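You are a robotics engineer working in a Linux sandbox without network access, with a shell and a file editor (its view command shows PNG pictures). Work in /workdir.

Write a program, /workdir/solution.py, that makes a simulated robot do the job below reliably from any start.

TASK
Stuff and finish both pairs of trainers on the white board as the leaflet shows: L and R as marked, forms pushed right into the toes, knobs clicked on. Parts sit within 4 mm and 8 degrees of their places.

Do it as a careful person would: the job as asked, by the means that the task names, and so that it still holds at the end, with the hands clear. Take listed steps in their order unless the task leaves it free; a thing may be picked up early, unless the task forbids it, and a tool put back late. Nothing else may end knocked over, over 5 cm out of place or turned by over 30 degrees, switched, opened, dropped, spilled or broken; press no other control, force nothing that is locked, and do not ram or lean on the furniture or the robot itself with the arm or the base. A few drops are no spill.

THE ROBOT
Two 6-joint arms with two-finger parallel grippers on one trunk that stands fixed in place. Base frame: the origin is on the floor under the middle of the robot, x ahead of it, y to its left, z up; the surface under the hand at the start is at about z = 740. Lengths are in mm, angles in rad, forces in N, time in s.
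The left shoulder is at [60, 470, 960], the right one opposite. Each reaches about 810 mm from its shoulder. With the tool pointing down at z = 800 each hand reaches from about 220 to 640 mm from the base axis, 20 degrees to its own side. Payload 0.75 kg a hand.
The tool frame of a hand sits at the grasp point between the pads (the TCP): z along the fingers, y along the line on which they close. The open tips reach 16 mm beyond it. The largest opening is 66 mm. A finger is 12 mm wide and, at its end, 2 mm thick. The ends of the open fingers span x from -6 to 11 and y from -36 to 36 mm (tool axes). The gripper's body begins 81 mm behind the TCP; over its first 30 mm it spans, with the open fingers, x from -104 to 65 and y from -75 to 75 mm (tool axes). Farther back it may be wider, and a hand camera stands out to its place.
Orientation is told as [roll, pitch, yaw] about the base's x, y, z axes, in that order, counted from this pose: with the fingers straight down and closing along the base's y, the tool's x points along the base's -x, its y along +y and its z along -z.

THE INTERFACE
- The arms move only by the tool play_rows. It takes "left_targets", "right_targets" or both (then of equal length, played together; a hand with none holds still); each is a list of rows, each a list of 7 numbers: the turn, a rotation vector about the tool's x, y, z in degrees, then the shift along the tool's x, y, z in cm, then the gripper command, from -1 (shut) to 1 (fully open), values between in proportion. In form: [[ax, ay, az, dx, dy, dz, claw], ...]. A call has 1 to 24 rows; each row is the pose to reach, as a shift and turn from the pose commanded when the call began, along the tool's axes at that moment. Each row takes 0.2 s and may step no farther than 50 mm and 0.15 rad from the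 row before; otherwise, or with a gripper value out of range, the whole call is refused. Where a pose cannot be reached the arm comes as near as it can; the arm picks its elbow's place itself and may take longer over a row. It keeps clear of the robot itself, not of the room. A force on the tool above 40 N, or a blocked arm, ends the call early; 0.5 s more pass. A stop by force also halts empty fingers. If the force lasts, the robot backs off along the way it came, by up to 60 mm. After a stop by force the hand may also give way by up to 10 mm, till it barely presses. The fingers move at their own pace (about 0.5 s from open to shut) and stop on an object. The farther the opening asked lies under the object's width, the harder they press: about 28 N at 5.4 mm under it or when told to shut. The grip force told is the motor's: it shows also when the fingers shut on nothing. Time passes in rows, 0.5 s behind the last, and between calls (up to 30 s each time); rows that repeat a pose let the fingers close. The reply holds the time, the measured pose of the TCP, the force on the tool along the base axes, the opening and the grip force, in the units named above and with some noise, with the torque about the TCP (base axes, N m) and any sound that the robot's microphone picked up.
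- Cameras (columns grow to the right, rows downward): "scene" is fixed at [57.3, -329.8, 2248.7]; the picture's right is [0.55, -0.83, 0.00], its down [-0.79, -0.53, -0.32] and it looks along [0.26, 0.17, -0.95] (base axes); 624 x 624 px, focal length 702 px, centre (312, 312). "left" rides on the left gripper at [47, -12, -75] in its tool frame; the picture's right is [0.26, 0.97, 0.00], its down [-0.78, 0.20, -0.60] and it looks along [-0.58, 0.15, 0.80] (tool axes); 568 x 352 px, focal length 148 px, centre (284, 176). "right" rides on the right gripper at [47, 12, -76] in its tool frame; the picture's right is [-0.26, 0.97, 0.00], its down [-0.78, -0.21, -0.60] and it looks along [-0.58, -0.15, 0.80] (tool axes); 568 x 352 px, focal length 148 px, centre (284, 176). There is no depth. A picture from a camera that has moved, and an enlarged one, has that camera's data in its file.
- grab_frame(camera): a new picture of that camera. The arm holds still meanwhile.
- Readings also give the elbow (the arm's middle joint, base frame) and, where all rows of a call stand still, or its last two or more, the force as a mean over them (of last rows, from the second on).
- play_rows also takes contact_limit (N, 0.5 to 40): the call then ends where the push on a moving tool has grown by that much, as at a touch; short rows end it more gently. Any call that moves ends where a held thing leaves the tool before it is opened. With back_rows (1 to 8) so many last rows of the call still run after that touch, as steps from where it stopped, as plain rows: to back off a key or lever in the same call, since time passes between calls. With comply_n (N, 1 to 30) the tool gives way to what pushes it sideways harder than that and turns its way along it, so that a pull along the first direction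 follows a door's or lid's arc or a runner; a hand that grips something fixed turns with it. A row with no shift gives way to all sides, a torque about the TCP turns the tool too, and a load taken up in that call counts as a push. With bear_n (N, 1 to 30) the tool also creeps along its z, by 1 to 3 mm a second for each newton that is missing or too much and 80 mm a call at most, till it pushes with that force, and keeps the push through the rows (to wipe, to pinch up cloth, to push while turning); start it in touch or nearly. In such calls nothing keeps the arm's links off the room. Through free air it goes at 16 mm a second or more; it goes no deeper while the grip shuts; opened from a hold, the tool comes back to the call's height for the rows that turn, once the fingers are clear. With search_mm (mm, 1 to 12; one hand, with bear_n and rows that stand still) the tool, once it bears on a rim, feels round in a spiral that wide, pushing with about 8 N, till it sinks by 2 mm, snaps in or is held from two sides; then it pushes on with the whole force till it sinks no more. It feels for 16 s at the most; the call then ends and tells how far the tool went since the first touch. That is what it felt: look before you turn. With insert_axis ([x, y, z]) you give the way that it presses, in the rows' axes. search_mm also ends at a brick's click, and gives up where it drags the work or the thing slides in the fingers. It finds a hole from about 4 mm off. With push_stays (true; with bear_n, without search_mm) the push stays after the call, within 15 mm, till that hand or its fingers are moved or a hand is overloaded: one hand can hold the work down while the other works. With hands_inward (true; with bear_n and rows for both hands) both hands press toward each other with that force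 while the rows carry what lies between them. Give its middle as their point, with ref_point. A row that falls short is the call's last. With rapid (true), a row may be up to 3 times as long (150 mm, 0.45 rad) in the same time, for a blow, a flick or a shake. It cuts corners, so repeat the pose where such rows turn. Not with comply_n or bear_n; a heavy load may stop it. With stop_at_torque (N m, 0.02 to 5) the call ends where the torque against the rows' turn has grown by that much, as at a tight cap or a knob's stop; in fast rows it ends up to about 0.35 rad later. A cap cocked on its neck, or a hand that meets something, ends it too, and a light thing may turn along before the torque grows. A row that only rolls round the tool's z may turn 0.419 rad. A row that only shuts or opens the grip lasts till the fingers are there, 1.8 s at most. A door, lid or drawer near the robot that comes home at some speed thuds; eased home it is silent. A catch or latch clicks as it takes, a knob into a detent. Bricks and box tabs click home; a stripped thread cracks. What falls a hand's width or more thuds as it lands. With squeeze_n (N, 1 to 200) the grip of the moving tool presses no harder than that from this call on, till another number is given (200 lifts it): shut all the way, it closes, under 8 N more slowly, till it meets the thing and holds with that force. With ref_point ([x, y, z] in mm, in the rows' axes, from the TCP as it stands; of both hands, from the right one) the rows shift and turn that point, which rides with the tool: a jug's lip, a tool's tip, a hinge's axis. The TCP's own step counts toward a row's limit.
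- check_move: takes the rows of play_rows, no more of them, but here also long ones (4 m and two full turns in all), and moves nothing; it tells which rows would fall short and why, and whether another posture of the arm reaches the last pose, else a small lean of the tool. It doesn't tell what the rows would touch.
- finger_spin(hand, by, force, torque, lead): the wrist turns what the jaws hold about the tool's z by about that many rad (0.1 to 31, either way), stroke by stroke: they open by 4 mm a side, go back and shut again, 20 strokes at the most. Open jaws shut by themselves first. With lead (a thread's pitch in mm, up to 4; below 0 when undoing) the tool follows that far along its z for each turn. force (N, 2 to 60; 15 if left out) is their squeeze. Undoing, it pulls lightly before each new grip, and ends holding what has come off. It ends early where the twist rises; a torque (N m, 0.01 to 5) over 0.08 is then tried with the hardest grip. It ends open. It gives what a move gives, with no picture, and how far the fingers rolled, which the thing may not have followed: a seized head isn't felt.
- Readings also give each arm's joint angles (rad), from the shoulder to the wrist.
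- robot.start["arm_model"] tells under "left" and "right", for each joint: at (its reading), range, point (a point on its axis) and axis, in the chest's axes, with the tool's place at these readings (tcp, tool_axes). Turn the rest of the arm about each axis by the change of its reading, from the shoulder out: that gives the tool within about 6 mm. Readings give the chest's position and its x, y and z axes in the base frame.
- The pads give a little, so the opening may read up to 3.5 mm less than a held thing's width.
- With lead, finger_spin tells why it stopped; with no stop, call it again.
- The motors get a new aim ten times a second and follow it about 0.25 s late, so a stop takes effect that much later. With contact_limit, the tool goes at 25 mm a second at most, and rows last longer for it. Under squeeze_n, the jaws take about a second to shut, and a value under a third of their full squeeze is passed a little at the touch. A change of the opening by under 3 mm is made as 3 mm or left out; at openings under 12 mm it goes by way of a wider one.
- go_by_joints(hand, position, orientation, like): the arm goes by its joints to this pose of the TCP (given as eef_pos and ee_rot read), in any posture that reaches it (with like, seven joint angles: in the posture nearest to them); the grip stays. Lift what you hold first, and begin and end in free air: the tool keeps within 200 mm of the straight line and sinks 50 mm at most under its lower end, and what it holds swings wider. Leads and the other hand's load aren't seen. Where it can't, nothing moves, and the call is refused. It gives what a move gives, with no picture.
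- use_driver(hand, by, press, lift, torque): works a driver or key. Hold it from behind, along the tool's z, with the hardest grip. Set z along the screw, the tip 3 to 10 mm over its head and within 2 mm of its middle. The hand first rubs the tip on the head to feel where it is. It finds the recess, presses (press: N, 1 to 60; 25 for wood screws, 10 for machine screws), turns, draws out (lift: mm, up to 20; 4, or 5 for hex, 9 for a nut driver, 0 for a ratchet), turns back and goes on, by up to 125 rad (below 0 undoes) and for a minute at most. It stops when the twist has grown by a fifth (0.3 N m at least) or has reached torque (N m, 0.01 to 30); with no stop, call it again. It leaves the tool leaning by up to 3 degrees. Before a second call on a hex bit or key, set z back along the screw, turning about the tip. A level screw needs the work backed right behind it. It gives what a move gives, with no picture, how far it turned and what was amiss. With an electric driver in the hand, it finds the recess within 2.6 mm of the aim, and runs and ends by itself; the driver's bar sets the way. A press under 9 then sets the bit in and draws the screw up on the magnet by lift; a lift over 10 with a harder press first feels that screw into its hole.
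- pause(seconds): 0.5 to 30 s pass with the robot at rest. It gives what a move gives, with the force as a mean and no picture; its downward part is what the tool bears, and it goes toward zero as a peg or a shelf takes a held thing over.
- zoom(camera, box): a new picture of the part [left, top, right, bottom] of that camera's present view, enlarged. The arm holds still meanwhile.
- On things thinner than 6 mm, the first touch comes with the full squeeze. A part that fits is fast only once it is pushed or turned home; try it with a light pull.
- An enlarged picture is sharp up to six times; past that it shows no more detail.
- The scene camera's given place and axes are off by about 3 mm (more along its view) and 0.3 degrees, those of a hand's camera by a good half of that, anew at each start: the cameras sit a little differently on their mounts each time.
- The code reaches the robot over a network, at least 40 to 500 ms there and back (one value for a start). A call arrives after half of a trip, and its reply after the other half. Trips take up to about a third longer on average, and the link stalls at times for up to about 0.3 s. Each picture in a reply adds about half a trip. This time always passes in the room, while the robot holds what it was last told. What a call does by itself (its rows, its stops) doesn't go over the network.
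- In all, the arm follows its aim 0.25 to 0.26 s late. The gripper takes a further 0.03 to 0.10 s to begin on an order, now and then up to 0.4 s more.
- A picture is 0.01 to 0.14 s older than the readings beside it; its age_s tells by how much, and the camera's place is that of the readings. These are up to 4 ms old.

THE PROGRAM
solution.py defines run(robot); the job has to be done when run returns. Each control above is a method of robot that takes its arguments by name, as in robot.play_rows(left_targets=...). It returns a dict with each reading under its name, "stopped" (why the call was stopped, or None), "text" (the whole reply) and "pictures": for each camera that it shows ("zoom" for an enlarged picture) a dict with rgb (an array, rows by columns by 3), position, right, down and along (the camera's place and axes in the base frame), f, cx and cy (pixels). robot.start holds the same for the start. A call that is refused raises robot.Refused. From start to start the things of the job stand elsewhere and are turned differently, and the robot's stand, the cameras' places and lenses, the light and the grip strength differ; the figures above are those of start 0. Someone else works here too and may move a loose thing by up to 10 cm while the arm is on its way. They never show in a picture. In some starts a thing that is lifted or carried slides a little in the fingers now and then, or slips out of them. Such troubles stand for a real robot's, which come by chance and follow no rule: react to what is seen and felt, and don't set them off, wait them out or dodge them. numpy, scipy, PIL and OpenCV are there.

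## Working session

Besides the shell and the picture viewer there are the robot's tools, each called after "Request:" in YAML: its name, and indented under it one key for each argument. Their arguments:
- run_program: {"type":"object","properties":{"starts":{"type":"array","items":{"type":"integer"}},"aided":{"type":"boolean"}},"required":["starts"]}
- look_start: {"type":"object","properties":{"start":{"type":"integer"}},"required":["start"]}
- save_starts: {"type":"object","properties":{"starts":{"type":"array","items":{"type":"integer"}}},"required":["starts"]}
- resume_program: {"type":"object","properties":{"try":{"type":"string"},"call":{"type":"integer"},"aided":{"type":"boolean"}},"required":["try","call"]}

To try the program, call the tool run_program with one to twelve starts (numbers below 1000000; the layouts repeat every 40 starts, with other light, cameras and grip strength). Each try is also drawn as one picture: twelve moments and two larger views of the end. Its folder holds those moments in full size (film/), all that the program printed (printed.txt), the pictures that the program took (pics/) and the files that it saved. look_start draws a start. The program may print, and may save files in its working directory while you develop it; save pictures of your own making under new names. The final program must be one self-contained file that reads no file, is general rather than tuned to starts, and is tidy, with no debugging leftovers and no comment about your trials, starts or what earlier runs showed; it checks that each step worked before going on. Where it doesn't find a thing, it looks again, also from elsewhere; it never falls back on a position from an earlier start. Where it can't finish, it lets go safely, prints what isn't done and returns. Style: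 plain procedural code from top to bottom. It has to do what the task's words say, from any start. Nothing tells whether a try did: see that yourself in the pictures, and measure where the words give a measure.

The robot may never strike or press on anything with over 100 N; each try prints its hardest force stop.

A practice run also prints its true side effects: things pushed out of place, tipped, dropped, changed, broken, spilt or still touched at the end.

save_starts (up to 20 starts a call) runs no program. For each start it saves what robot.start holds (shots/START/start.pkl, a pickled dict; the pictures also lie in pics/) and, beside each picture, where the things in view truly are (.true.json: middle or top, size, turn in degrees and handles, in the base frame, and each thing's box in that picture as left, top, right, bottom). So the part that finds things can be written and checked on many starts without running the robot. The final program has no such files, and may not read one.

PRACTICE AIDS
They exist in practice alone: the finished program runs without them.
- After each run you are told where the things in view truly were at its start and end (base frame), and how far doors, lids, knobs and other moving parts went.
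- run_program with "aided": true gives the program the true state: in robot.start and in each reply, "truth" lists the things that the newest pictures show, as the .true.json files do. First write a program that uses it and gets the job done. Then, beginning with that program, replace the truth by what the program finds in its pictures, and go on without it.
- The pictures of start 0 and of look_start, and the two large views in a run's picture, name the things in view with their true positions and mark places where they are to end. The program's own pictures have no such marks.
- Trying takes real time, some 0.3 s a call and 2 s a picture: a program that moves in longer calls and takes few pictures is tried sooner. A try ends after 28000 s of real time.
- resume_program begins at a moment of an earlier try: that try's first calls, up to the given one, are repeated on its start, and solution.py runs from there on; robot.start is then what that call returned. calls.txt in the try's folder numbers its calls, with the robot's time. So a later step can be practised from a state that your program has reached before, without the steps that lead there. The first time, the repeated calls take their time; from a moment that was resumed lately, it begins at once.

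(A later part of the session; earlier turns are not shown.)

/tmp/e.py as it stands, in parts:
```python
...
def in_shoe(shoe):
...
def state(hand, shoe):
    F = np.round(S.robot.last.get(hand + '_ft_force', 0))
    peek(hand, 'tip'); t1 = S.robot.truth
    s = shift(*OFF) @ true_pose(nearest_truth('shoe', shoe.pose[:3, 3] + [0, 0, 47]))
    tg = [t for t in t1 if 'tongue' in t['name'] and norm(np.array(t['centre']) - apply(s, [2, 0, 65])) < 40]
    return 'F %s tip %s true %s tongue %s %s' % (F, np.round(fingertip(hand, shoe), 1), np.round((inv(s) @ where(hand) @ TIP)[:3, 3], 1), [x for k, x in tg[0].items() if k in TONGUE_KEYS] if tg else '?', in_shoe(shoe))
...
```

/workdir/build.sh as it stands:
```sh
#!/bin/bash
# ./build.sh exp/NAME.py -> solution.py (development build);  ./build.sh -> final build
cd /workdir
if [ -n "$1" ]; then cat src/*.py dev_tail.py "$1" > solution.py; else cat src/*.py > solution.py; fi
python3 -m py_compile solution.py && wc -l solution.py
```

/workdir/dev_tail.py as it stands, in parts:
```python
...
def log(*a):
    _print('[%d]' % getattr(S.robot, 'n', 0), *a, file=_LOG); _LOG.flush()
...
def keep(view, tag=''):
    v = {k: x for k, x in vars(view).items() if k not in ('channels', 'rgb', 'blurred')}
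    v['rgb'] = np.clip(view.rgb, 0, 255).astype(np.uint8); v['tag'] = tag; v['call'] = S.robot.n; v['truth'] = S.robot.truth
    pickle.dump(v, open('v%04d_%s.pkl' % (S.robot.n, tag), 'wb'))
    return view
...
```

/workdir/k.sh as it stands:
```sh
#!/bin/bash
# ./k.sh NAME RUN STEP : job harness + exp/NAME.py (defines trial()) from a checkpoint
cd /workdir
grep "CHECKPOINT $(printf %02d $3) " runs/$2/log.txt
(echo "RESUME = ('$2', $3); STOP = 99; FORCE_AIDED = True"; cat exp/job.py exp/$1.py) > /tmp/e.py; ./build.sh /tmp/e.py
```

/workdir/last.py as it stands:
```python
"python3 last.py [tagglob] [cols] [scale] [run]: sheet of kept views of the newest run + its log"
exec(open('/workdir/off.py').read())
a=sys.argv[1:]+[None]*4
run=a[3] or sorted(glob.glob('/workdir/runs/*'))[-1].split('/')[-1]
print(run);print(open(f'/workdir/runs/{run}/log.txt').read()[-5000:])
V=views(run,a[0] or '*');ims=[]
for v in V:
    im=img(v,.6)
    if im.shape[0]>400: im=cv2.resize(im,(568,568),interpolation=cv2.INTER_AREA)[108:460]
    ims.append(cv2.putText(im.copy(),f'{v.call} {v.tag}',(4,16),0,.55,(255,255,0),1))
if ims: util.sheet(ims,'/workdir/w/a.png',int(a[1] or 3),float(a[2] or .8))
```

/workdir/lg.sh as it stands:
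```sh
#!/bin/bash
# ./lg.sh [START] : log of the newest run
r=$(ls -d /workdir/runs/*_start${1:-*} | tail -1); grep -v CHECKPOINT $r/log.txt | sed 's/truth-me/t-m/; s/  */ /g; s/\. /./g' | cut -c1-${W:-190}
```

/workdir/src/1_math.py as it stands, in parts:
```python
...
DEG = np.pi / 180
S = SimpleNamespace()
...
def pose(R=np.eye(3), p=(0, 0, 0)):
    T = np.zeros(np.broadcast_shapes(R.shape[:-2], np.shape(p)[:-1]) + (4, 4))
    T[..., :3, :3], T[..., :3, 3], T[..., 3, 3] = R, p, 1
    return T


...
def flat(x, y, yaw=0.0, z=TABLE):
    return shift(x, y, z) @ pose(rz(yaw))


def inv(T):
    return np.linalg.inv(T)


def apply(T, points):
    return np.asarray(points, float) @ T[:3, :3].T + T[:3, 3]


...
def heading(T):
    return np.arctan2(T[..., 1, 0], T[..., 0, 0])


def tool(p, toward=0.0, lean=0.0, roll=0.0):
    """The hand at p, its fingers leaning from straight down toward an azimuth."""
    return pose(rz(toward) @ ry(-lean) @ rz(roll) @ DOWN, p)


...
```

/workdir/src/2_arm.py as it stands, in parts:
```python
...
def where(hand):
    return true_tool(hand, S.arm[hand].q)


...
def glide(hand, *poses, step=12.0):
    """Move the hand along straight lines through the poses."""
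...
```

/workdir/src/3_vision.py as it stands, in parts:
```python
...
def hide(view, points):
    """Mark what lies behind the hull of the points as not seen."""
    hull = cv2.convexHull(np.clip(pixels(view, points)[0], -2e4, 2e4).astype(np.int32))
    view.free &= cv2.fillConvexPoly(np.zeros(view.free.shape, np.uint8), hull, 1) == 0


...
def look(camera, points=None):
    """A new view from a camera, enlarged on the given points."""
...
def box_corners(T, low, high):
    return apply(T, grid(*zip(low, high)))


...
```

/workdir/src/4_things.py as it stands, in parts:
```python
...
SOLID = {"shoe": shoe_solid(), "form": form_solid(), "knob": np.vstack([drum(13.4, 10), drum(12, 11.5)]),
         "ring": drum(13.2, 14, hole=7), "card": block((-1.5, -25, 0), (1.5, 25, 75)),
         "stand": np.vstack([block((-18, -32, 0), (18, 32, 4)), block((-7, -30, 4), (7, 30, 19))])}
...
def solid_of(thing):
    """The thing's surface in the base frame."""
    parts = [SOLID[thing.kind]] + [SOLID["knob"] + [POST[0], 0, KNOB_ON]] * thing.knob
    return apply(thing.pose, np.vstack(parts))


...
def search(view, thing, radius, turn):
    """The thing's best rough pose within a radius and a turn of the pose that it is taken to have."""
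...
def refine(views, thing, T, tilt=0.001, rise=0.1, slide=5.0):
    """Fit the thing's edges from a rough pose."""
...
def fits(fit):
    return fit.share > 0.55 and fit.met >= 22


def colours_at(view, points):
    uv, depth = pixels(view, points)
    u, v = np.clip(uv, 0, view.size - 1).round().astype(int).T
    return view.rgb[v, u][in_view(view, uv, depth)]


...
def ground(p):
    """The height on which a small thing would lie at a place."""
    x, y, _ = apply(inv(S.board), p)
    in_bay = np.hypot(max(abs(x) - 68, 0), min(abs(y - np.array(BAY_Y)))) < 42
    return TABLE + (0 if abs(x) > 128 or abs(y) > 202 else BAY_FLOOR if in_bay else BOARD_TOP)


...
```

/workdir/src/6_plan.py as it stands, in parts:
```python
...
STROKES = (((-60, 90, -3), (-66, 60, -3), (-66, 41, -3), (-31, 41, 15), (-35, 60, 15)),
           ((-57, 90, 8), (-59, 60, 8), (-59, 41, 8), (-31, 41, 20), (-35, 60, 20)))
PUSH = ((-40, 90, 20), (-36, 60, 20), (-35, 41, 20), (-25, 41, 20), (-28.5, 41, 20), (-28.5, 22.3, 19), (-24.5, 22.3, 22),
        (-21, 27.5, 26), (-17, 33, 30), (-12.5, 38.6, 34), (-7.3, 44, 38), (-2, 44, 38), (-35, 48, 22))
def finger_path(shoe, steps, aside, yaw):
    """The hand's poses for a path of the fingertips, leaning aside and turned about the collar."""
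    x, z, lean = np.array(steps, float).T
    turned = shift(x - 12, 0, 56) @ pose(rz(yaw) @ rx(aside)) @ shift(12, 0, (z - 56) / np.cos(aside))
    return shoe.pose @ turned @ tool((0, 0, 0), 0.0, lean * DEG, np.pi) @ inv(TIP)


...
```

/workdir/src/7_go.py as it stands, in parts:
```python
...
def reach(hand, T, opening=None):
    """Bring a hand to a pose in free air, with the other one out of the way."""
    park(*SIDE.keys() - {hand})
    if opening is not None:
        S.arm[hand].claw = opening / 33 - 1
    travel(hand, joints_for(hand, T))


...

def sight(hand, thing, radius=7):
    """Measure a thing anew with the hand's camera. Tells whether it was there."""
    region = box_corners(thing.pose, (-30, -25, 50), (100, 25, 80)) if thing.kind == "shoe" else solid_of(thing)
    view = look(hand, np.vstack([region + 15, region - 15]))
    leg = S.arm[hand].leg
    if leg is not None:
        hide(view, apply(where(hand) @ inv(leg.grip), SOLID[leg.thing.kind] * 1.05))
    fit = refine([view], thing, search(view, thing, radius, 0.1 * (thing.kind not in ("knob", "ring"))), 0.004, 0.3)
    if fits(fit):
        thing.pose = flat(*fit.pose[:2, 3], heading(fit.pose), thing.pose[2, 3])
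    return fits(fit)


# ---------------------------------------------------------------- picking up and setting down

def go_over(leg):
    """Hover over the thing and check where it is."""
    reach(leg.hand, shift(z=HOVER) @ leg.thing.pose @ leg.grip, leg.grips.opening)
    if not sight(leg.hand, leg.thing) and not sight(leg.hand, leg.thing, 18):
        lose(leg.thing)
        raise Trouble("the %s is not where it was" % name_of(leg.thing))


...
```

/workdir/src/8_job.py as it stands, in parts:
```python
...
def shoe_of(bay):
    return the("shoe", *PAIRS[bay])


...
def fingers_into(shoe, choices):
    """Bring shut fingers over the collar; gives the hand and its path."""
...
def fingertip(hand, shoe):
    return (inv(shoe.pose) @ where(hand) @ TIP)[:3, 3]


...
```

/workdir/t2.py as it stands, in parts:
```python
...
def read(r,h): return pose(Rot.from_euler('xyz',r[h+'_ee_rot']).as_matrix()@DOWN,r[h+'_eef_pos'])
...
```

```bash
cd /workdir && python3 - <<'E'
s=open('src/7_go.py').read()
a=s.index('def sight(');b=s.index('# ---------------------------------------------------------------- picking up')
s=s[:a]+'''def sight(hand, thing, radius=7):
    """Measure a thing anew with the hand's camera. Tells whether it was there."""
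    region = box_corners(thing.pose, (-10, -25, 55), (85, 25, 75)) if thing.kind == "shoe" else solid_of(thing)
    view = look(hand, np.vstack([region + 15, region - 15]))
    leg = S.arm[hand].leg
    if leg is not None:
        hide(view, apply(where(hand) @ inv(leg.grip), SOLID[leg.thing.kind] * 1.05))
    return locate(view, thing, radius) or locate(view, thing, 18)


'''+s[b:]
s=s.replace("    if not sight(leg.hand, leg.thing) and not sight(leg.hand, leg.thing, 18):","    if not sight(leg.hand, leg.thing):")
open('src/7_go.py','w').write(s)
s=open('src/4_things.py').read()
s=s.replace('''def colours_at(''','''def locate(view, thing, radius):
    """Correct a thing's pose from a view. Only a shoe's marks tell whether it is tilted or rides on a rim."""
    shoe = thing.kind == "shoe"
    rough = search(view, thing, radius, 0.02 * radius * (thing.kind not in ("knob", "ring")))
    fit = refine([view], thing, rough, *((0.05, 4) if shoe else (0.004, 0.3)))
    if fits(fit):
        level = flat(*fit.pose[:2, 3], heading(fit.pose), ground(fit.pose[:3, 3]) if shoe else thing.pose[2, 3])
        thing.pose = fit.pose if shoe and not sits_level(fit.pose) else refine([view], thing, level, 1e-4, 0.01).pose
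    return fits(fit)


def sits_level(T):
    return T[2, 2] > np.cos(1.5 * DEG) and abs(T[2, 3] - ground(T[:3, 3])) < 2.2


def colours_at(''')
open('src/4_things.py','w').write(s)
E
cat > exp/f4.py <<'E'

def trial():
    for bay, d in ((0, 3),):
        shoe = shoe_of(bay)
        hand, path = fingers_into(shoe, STROKES)
        def at(x, z, lean): return finger_path(shoe, [(x, z, lean)], 0., 0.)[0]
        for i in range(12):
            glide(hand, at(-62, 58, 10), step=9); glide(hand, at(-62, 41, 10), step=4); z = fingertip(hand, shoe)
            if z[2] < 45: break
            glide(hand, at(-31, 45, 10), step=16); e = fingertip(hand, shoe)
            glide(hand, at(-35, 64, 15), step=8); sight(hand, shoe)
            log('STROKE', np.round(z), np.round(e), in_shoe(shoe))
        log('behind', state(hand, shoe))
        glide(hand, at(-40, 41, 16), at(-26, 41, 20), step=4); log('level', state(hand, shoe)); sight(hand, shoe)
        glide(hand, at(-30, 41, 20), at(-30, 23, 18), step=3); log('low', state(hand, shoe))
        for p in PUSH[6:-2]:
            glide(hand, at(p[0] + d, *p[1:]), step=3); log(p, state(hand, shoe))
        for x in (0, 4, 8, 12):
            glide(hand, at(x, 44, 38), step=3); log(x, state(hand, shoe))
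        glide(hand, at(-35, 48, 22), at(-40, 90, 20), step=7)
        sight(hand, shoe)
        for x, z, lean in ((-40, 110, 0), (-60, 100, 15), (-90, 110, 25)):
            glide(hand, at(-40, 130, 10))
            reach(hand, shoe.pose @ tool((x, 0, z + 16), 0., lean * DEG), 66)
            keep(look(hand, box_corners(shoe.pose, (-40, -40, 15), (10, 40, 70))), 'back'); log('back', in_shoe(shoe))
E
./k.sh f4 044_start4 7
```

```text
[204] CHECKPOINT 07 call 204 clock 392.3
1873 solution.py
```

Request:
resume_program:
  try: "044_start4"
  call: 204
  aided: true

```text
start 4: the program ran to its end; ended at 521 s after 77 calls; force stops 0; side effects: none; picture: runs/051_start4/film.png
truly, at the start (base frame, mm): small black trainer middle [555.0, -238.0, 787.0], turned -92.0 degrees; small shoe form middle [279.0, 430.0, 756.0], turned 134.0 degrees; small black trainer middle [517.0, 418.0, 787.0], turned -78.0 degrees; small shoe form middle [322.0, 282.0, 756.0], turned 176.0 degrees; small orange trainer middle [518.0, 279.0, 787.0], turned -86.0 degrees; small shoe form middle [348.0, -262.0, 756.0], turned 30.0 degrees; small orange trainer middle [535.0, -459.0, 787.0], turned -37.0 degrees; small shoe form middle [346.0, -470.0, 756.0], turned 162.0 degrees; black size ring middle [324.0, -105.0, 747.0], turned 1.0 degrees; orange size ring middle [315.0, -33.0, 747.0], turned 50.0 degrees; yellow lot card middle [312.0, -163.0, 782.0], turned -5.0 degrees; lacing knob middle [339.0, 122.0, 746.0], turned -93.0 degrees; lacing knob middle [312.0, 194.0, 746.0], turned 67.0 degrees; lacing knob middle [335.0, 60.0, 746.0], turned 130.0 degrees; lacing knob middle [283.0, 55.0, 746.0], turned -167.0 degrees; card stand middle [312.0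, -163.0, 749.0], turned -5.0 degrees
truly, at the end (base frame, mm): small black trainer middle [498.0, 161.0, 795.0], turned -87.0 degrees; small shoe form middle [279.0, 430.0, 756.0], turned 134.0 degrees; small black trainer middle [490.0, 65.0, 795.0], turned -91.0 degrees; small shoe form middle [546.0, 159.0, 783.0], turned -84.0 degrees; small orange trainer middle [490.0, -34.0, 795.0], turned -90.0 degrees; small shoe form middle [348.0, -262.0, 756.0], turned 30.0 degrees; small orange trainer middle [489.0, -136.0, 795.0], turned -89.0 degrees; black size ring middle [324.0, -105.0, 747.0], turned 1.0 degrees; orange size ring middle [315.0, -33.0, 747.0], turned 50.0 degrees; yellow lot card middle [312.0, -163.0, 782.0], turned -5.0 degrees; lacing knob middle [339.0, 122.0, 746.0], turned -93.0 degrees; lacing knob middle [312.0, 194.0, 746.0], turned 67.0 degrees; lacing knob middle [335.0, 60.0, 746.0], turned 130.0 degrees; lacing knob middle [283.0, 55.0, 746.0], turned -167.0 degrees; small black left trainer tongue middle [500.0, 161.0, 813.0], turned to 2.4 degrees (shut -40.0, open 75.0); small black right trainer tongue middle [492.0, 65.0, 813.0], turned to 0.6 degrees (shut -40.0, open 75.0)
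truly, parts that move: small black left trainer tongue turns from -40 (shut) to 75 (open) degrees: -0.2 at the start, -0.2 to 23.8 on the way, 2.4 at the end; small black right trainer tongue turns from -40 (shut) to 75 (open) degrees: 0.6 at the start, 0.6 to 0.6 on the way, 0.6 at the end
```

```bash
cd /workdir && ./lg.sh | sed 's/STROKE//; s/ tilt 0\b//g'; python3 last.py back 3 .8 >/dev/null
```

```text
[204] fingers 0.0 left [0.0.0.]
[214] sight black L shoe True 75/85 (2.8 150.9 8.0 @0.4) moved [ 0.8 -0.6] t-m [ 0.5 -0.5 0.] yaw -0.5/0
[214]  [-59.-1.51.] [-31.-2.48.] shoe (3.3 150.4 8.0 @-0.1) form [-31.-1.35.] yaw 1
[219] sight black L shoe True 81/89 (3.1 150.6 8.0 @0.4) moved [ 0.4 -0.3] t-m [ 1.1 -1.2 0.] yaw -0.5/0
[219]  [-61.-2.51.] [-30.-3.49.] shoe (4.3 149.4 8.0 @-0.1) form [-25.-1.35.] yaw 1
[224] sight black L shoe True 76/81 (10.0 149.2 8.0 @1.1) moved [ 6.8 -1.4] t-m [ 0.3 -0.7 -0.] yaw -0.2/0
[224]  [-60.-2.51.] [-33.-5.51.] shoe (10.3 148.4 8.0 @0.9) form [-21.-2.35.] yaw 1
[229] sight black L shoe True 82/89 (10.5 148.9 8.0 @1.3) moved [ 0.5 -0.3] t-m [-0.2 -1.5 0.] yaw -0.4/0
[229]  [-60.-2.51.] [-33.-5.51.] shoe (10.3 147.4 8.0 @0.9) form [-14.0.35.] yaw 1
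[234] sight black L shoe True 83/91 (10.9 148.1 8.0 @1.3) moved [ 0.3 -0.8] t-m [ 0.4 -0.7 0.] yaw -0.4/0
[234]  [-60.-0.51.] [-32.-5.51.] shoe (11.3 147.4 8.0 @0.9) form [-7.-1.35.] yaw 2
[239] sight black L shoe True 83/87 (10.9 147.8 8.0 @1.4) moved [ 0.-0.3] t-m [ 0.4 -1.4 0.] yaw -0.5/0
[239]  [-61.-1.49.] [-35.-5.51.] shoe (11.3 146.4 8.0 @0.9) form [15.-0.35.] yaw 3
[242] behind F [ 3.-2.7.] tip [-59.1 -0.44.] true [-59.5 0.9 44.] tongue [0.5] shoe (11.3 146.4 8.0 @0.9) form [15.-0.35.] yaw 3
[244] level F [ 0.-0.5.] tip [-27.0.9 40.3] true [-27.4 2.1 40.3] tongue [0.5] shoe (11.3 146.4 8.0 @0.9) form [29.-1.35.] yaw 2
[245] sight black L shoe True 77/82 (11.2 147.7 8.0 @1.3) moved [ 0.3 -0.1] t-m [ 0.1 -1.3 -0.] yaw -0.4/0
[247] low F [-11.9.3.] tip [-28.9 -0.5 24.] true [-29.0.6 24.] tongue [0.5] shoe (11.3 146.4 8.0 @0.9) form [29.-1.35.] yaw 2
[249] (-24.5, 22.3, 22) F [ 2.-2.6.] tip [-21.3 -0.6 22.5] true [-21.4 0.6 22.5] tongue [0.5] shoe (11.3 146.4 8.0 @0.9) form [33.-1.35.] yaw 1
[251] (-21, 27.5, 26) F [ 11.-10.-6.] tip [-17.7 -0.8 28.4] true [-17.7 0.4 28.4] tongue [3.6] shoe (11.3 146.4 8.0 @0.9) form [36.0.35.] yaw 1
[253] (-17, 33, 30) F [ 12.-11.-6.] tip [-13.5 -1.1 34.5] true [-13.6 0.1 34.5] tongue [10.3] shoe (11.3 146.4 8.0 @0.9) form [39.0.35.] yaw 0 tilt 1
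[255] (-12.5, 38.6, 34) F [ 10.-10.-6.] tip [-9.2 -0.8 39.6] true [-9.3 0.4 39.6] tongue [15.8] shoe (11.3 146.4 8.0 @0.9) form [43.0.37.] yaw 0 tilt 3
[257] (-7.3, 44, 38) F [ 9.-9.-7.] tip [-4.3 -2.7 45.6] true [-4.3 -1.5 45.6] tongue [23.8] shoe (11.3 146.4 8.0 @0.9) form [49.-1.38.] yaw 2 tilt 4
[259] 0 F [-15.8.7.] tip [-4.3 -2.5 42.7] true [-4.3 -1.3 42.7] tongue [20.7] shoe (11.3 146.4 8.0 @0.9) form [49.-1.36.] yaw 2 tilt 3
[261] 4 F [-20.9.5.] tip [-2.6 -5.3 42.7] true [-3.6 -5.43.7] tongue [19.8] shoe (12.3 147.4 7.0 @0.9) tilt 1 form [49.-4.38.] yaw 4 tilt 3
[263] 8 F [-24.10.8.] tip [-2.3 -7.2 42.1] true [-3.4 -5.9 43.1] tongue [21.5] shoe (12.3 146.4 7.0 @1.9) tilt 1 form [49.-5.38.] yaw 4 tilt 3
[265] 12 F [-28.9.10.] tip [ -2.3 -10.1 41.1] true [-3.5 -7.7 42.1] tongue [21.6] shoe (12.3 145.4 7.0 @2.9) tilt 1 form [49.-6.37.] yaw 4 tilt 3
[267] sight black L shoe True 97/114 (11.0 146.1 8.0 @2.8) moved [-0.2 -1.6] t-m [ 0.3 -0.7 0.] yaw 0.1/0
[271] back shoe (11.3 145.4 8.0 @2.9) form [48.-5.35.] yaw 3
[276] back shoe (11.3 145.4 8.0 @2.9) form [48.-5.35.] yaw 3
[281] back shoe (11.3 145.4 8.0 @2.9) form [48.-5.35.] yaw 3
```

View /workdir/w/a.png

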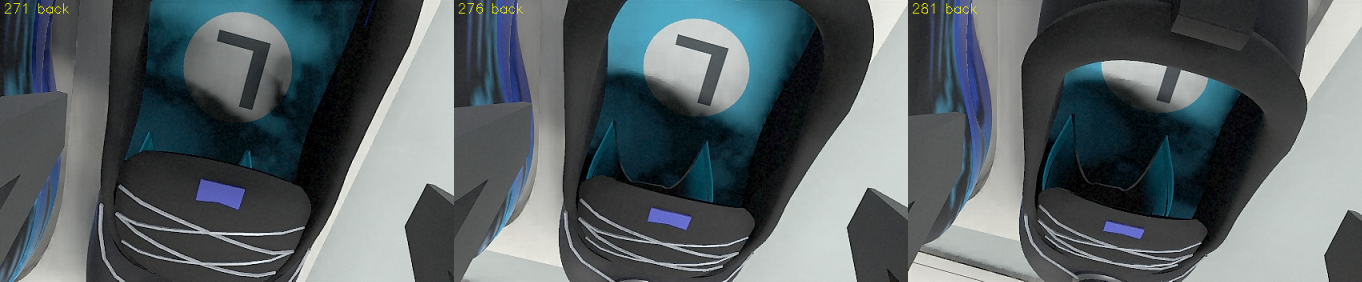

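```bash
cd /workdir && wc -l src/* && cat src/1_math.py src/2_arm.py
```

```text
  162 src/1_math.py
  156 src/2_arm.py
  304 src/3_vision.py
  318 src/4_things.py
  109 src/5_room.py
  214 src/6_plan.py
  208 src/7_go.py
  225 src/8_job.py
 1696 total
"""Stuff and finish two pairs of trainers on the white board, in the leaflet's order.

Lengths are in mm and angles in rad. Poses are 4x4 matrices in the base frame.
The frame of a thing has its origin on its underside, x toward its toe and z up.
"""
from types import SimpleNamespace

import cv2
import numpy as np
from scipy.optimize import least_squares, linear_sum_assignment
from scipy.spatial.transform import Rotation

TABLE = 740.0
SIDE = {"left": -1, "right": 1}
DOWN = np.diag([-1.0, 1.0, -1.0])
DEG = np.pi / 180
S = SimpleNamespace()


class Trouble(Exception):
    """A step did not work out."""


# ---------------------------------------------------------------- poses
# Most of these also take stacks of angles or poses.

def plane_turn(a, i, j):
    R = np.zeros(np.shape(a) + (3, 3)) + np.eye(3)
    R[..., i, i] = R[..., j, j] = np.cos(a)
    R[..., j, i], R[..., i, j] = np.sin(a), -np.sin(a)
    return R


def rx(a):
    return plane_turn(a, 1, 2)


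def ry(a):
    return plane_turn(a, 2, 0)


def rz(a):
    return plane_turn(a, 0, 1)


def pose(R=np.eye(3), p=(0, 0, 0)):
    T = np.zeros(np.broadcast_shapes(R.shape[:-2], np.shape(p)[:-1]) + (4, 4))
    T[..., :3, :3], T[..., :3, 3], T[..., 3, 3] = R, p, 1
    return T


def shift(x=0.0, y=0.0, z=0.0):
    return pose(p=np.stack(np.broadcast_arrays(x, y, z), -1))


def flat(x, y, yaw=0.0, z=TABLE):
    return shift(x, y, z) @ pose(rz(yaw))


def inv(T):
    return np.linalg.inv(T)


def apply(T, points):
    return np.asarray(points, float) @ T[:3, :3].T + T[:3, 3]


def apply_each(poses, points):
    return points @ poses[..., :3, :3].swapaxes(-1, -2) + poses[..., None, :3, 3]


def rotvec(T):
    return Rotation.from_matrix(T[..., :3, :3]).as_rotvec()


def nudge(d, centre=np.zeros(3)):
    """The motion that turns by d[:3] about centre and then shifts by d[3:]."""
    R = Rotation.from_rotvec(d[:3]).as_matrix()
    return pose(R, centre + d[3:] - R @ centre)


def between(A, B, t):
    R = A[:3, :3] @ Rotation.from_rotvec(t * rotvec(inv(A) @ B)).as_matrix()
    return pose(R, A[:3, 3] + t * (B[:3, 3] - A[:3, 3]))


def norm(v):
    return np.linalg.norm(v, axis=-1)


def apart(A, B):
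    return norm(A[..., :3, 3] - B[..., :3, 3])


def grid(*axes):
    return np.stack(np.meshgrid(*axes, indexing="ij"), -1).reshape(-1, len(axes))


def resample(rows, along, marks):
    return np.column_stack([np.interp(marks, along, column) for column in rows.T])


def wrap(a):
    return (a + np.pi) % (2 * np.pi) - np.pi


def heading(T):
    return np.arctan2(T[..., 1, 0], T[..., 0, 0])


def tool(p, toward=0.0, lean=0.0, roll=0.0):
    """The hand at p, its fingers leaning from straight down toward an azimuth."""
    return pose(rz(toward) @ ry(-lean) @ rz(roll) @ DOWN, p)


# ---------------------------------------------------------------- arm model

UPPER, FOREARM, HAND = np.array([60.0, 0, 300]), 300.0, 199.8
TIP = shift(2, 0, 16)
LOW = np.array([-3.0, -1.75, 0.32, -2.9, 0.12, -2.97])
HIGH = np.array([3.0, 1.19, 3.0, 2.9, 2.12, 2.97])


def shoulder(hand):
    return np.array([60.0, -470.0 * SIDE[hand], 960.0])


def bearing(hand, p):
    return np.arctan2(*(np.asarray(p) - shoulder(hand))[1::-1])


def elbow(hand, q):
    return shoulder(hand) + rz(SIDE[hand] * q[0]) @ ry(q[1]) @ UPPER


def forward(hand, q):
    s, q = SIDE[hand], np.moveaxis(q, -1, 0)
    A = rz(s * q[0]) @ ry(q[1])
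    B = A @ ry(q[2])
    R = B @ rz(s * q[3]) @ ry(q[4]) @ rz(s * q[5])
    return pose(R, shoulder(hand) + A @ UPPER + FOREARM * B[..., 2] + HAND * R[..., 2])


def wrist(hand, T):
    """Where the wrist is for a tool pose, from the shoulder."""
    return T[..., :3, 3] - HAND * T[..., :3, 2] - shoulder(hand)


def inverse(hand, T):
    """The elbow-up joint angles for a tool pose; the arm is straight where the pose is too far."""
    s, upper, crook = SIDE[hand], norm(UPPER), np.arctan2(UPPER[0], UPPER[2])
    x, y, z = np.moveaxis(wrist(hand, T), -1, 0)
    c = np.clip((x * x + y * y + z * z - upper ** 2 - FOREARM ** 2) / (2 * upper * FOREARM), -1, 1)
    azimuth, bend = np.arctan2(y, x), np.arccos(c)
    rise = np.arctan2(np.hypot(x, y), z) - np.arctan2(FOREARM * np.sin(bend), upper + FOREARM * c)
    M = ry(-rise - bend) @ rz(-azimuth) @ T[..., :3, :3]
    return np.stack([s * azimuth, rise - crook, bend + crook, s * np.arctan2(M[..., 1, 2], M[..., 0, 2]),
                     np.arccos(np.clip(M[..., 2, 2], -1, 1)), s * np.arctan2(M[..., 2, 1], -M[..., 2, 0])], -1)


def allowed(q):
    return ((q > LOW) & (q < HIGH)).all(-1)


# ---------------------------------------------------------------- true hand poses
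# Each arm's errors are 18 numbers: joint offsets, the base's pose and the camera's seat.

ERROR_SIZE = np.r_[np.array([1.0, 0.6, 0.6, 2.5, 2.5, 2.5]) * DEG,
                   np.full(3, 0.25 * DEG), np.full(3, 6.0), np.full(3, 0.15 * DEG), np.full(3, 2.0)]


def true_tool(hand, q, errors=None):
    e = S.arm[hand].errors if errors is None else errors
    return nudge(e[6:12], shoulder(hand)) @ forward(hand, q + e[:6])


def true_seat(hand, errors=None):
    e = S.arm[hand].errors if errors is None else errors
    return nudge(e[12:], S.arm[hand].seat[:3, 3]) @ S.arm[hand].seat


def joints_for(hand, T):
    """The joint readings at which the hand truly has pose T."""
    e = S.arm[hand].errors
    return inverse(hand, inv(nudge(e[6:12], shoulder(hand))) @ T) - e[:6]


def take_readings(reply):
    for hand, arm in S.arm.items():
        R = Rotation.from_euler("xyz", reply[hand + "_ee_rot"]).as_matrix() @ DOWN
        arm.read = pose(R, reply[hand + "_eef_pos"])
        rounded, exact = np.delete(reply[hand + "_joint angles"], 2), inverse(hand, arm.read)
        arm.q = exact if abs(exact - rounded).max() < 0.01 else rounded
        arm.width = reply[hand + "_gripper_width"]
    S.snapped |= "snap" in reply["text"] or "click" in reply["text"]


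def where(hand):
    return true_tool(hand, S.arm[hand].q)


def fit_errors(hand):
    """Fit the arm's errors to every sighting of the board."""
    arm = S.arm[hand]

    def misfit(x):
        e = x * ERROR_SIZE
        seat = true_seat(hand, e)
        out = [x]
        for q, seen, weight in arm.sightings:
            C = true_tool(hand, q, e) @ seat
            out.append(weight @ np.r_[rotvec(C @ inv(seen)), C[:3, 3] - seen[:3, 3]])
        return np.concatenate(out)

    arm.errors = least_squares(misfit, arm.errors / ERROR_SIZE, loss="soft_l1", f_scale=2, max_nfev=12).x * ERROR_SIZE


# ---------------------------------------------------------------- moving
# A joint stops short of its command by its friction and the arm's weight, so every row leads it by that much.

LEVER = np.array([650, 650, 450, 150, 200, 20])
SIX = np.arange(6)


def leads(hand, q):
    """How far each joint's command has to be ahead of it, for a falling and for a rising angle."""
    upper, fore = (ry(q[1]) @ UPPER)[0] / 300, np.sin(q[1] + q[2])
    out = (rz(-SIDE[hand] * q[0]) @ forward(hand, q)[:3, 2])[0]
    load = S.arm[hand].load * np.array([upper + fore + 0.7 * out, fore + 0.7 * out])
    return np.array([[-2.6, -9.6 - 28 * upper - 16.3 * fore - 4.8 * out - 2.5 * load[0],
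                      -4.3 - 11.2 * fore - 3 * out - 2.5 * load[1], -2.9, -3.9, -1.9],
                     [2.8, 0.5 - 7.5 * upper - 0.5 * load[0], -1.7 + 2.3 * fore + 3 * out - 0.5 * load[1],
                      2.2, 4.7, 3.3]]) / 1000


def play(hand, commands, **options):
    """Play commanded joint angles as rows."""
    arm = S.arm[hand]
    poses, last = [], arm.command
    for q in commands:
        T = forward(hand, q)
        n = int(max(apart(T, last) / 49, norm(rotvec(inv(last) @ T)) / 0.147)) + 1
        poses += [between(last, T, (i + 1) / n) for i in range(n)]
        last = T
    for i in range(0, len(poses), 24):
        steps = [inv(arm.command) @ T for T in poses[i:i + 24]]
        rows = [np.r_[rotvec(D) / DEG, D[:3, 3] / 10, arm.claw].tolist() for D in steps]
        reply = S.robot.play_rows(**{hand + "_targets": rows}, **options)
        take_readings(reply)
        if reply["stopped"] or "out of reach" in reply["text"]:
            arm.aim, arm.command, arm.lost = arm.q, arm.read, True
            raise Trouble("the %s arm was stopped: %s" % (hand, reply["stopped"] or "out of reach"))
        arm.command = poses[i:i + 24][-1]
    arm.aim = commands[-1]


def follow(hand, path, **options):
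    """Move through joint angles, leading each joint by its friction."""
    arm = S.arm[hand]
    lead, turned, commands = np.clip(arm.aim - arm.q, *leads(hand, arm.q)), arm.q.copy(), []
    for q in path:
        going = abs(q - turned) * LEVER > 0.35
        lead = np.where(going, leads(hand, q)[(q > turned).astype(int), SIX], lead)
        turned = np.where(going, q, turned)
        commands.append(turned + lead)
    play(hand, commands + commands[-1:], **options)


def glide(hand, *poses, step=12.0):
    """Move the hand along straight lines through the poses."""
    line = [where(hand)]
    for B in poses:
        A = line[-1]
        n = int(max(apart(A, B) / step, norm(rotvec(inv(A) @ B)) / min(0.11, step / 150))) + 1
        line += [between(A, B, (i + 1) / n) for i in range(n)]
    path = joints_for(hand, np.array(line))
    if not allowed(path[1:]).all() or abs(np.diff(path, axis=0)).max() > 0.6:
        raise Trouble("a pose is out of the %s arm's reach" % hand)
    follow(hand, path[1:])


def settle(hand, T, within=1.3, tries=3):
    """Work off what is left between the hand and pose T, in free air."""
    trim = np.zeros(3)
    for i in range(tries):
        miss = T[:3, 3] - where(hand)[:3, 3]
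        if norm(miss) < within:
            break
        trim += 0.8 * np.clip(miss, -4, 4) * (i > 0)
        glide(hand, shift(*trim) @ T)


def set_claw(hand, width, **options):
    """Open or shut the fingers to a width, the arm keeping still."""
    arm = S.arm[hand]
    arm.claw = float(np.clip(width / 33 - 1, -1, 1))
    play(hand, [arm.aim] * 3, **options)


def jump(hand, q):
    """Go by the joints in free air, which also makes the commanded pose known again."""
    arm = S.arm[hand]
    aim = q + leads(hand, q)[(q > arm.q).astype(int), SIX]
    T = forward(hand, aim)
    reply = S.robot.go_by_joints(hand=hand, position=T[:3, 3].tolist(), like=np.insert(aim, 2, 0).tolist(),
                                 orientation=Rotation.from_matrix(T[:3, :3] @ DOWN).as_euler("xyz").tolist())
    take_readings(reply)
    arm.aim, arm.command, arm.lost = aim, T, bool(reply["stopped"])


def start_arms(robot):
    S.robot, S.snapped = robot, False
    S.arm = {hand: SimpleNamespace(errors=np.zeros(18), load=0.0, claw=1.0, lost=True, sightings=[], leg=None)
             for hand in SIDE}
    take_readings(robot.start)
    for hand, arm in S.arm.items():
        arm.seat = inv(arm.read) @ camera_pose(robot.start["pictures"][hand])
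        arm.aim, arm.command = arm.q, arm.read
```

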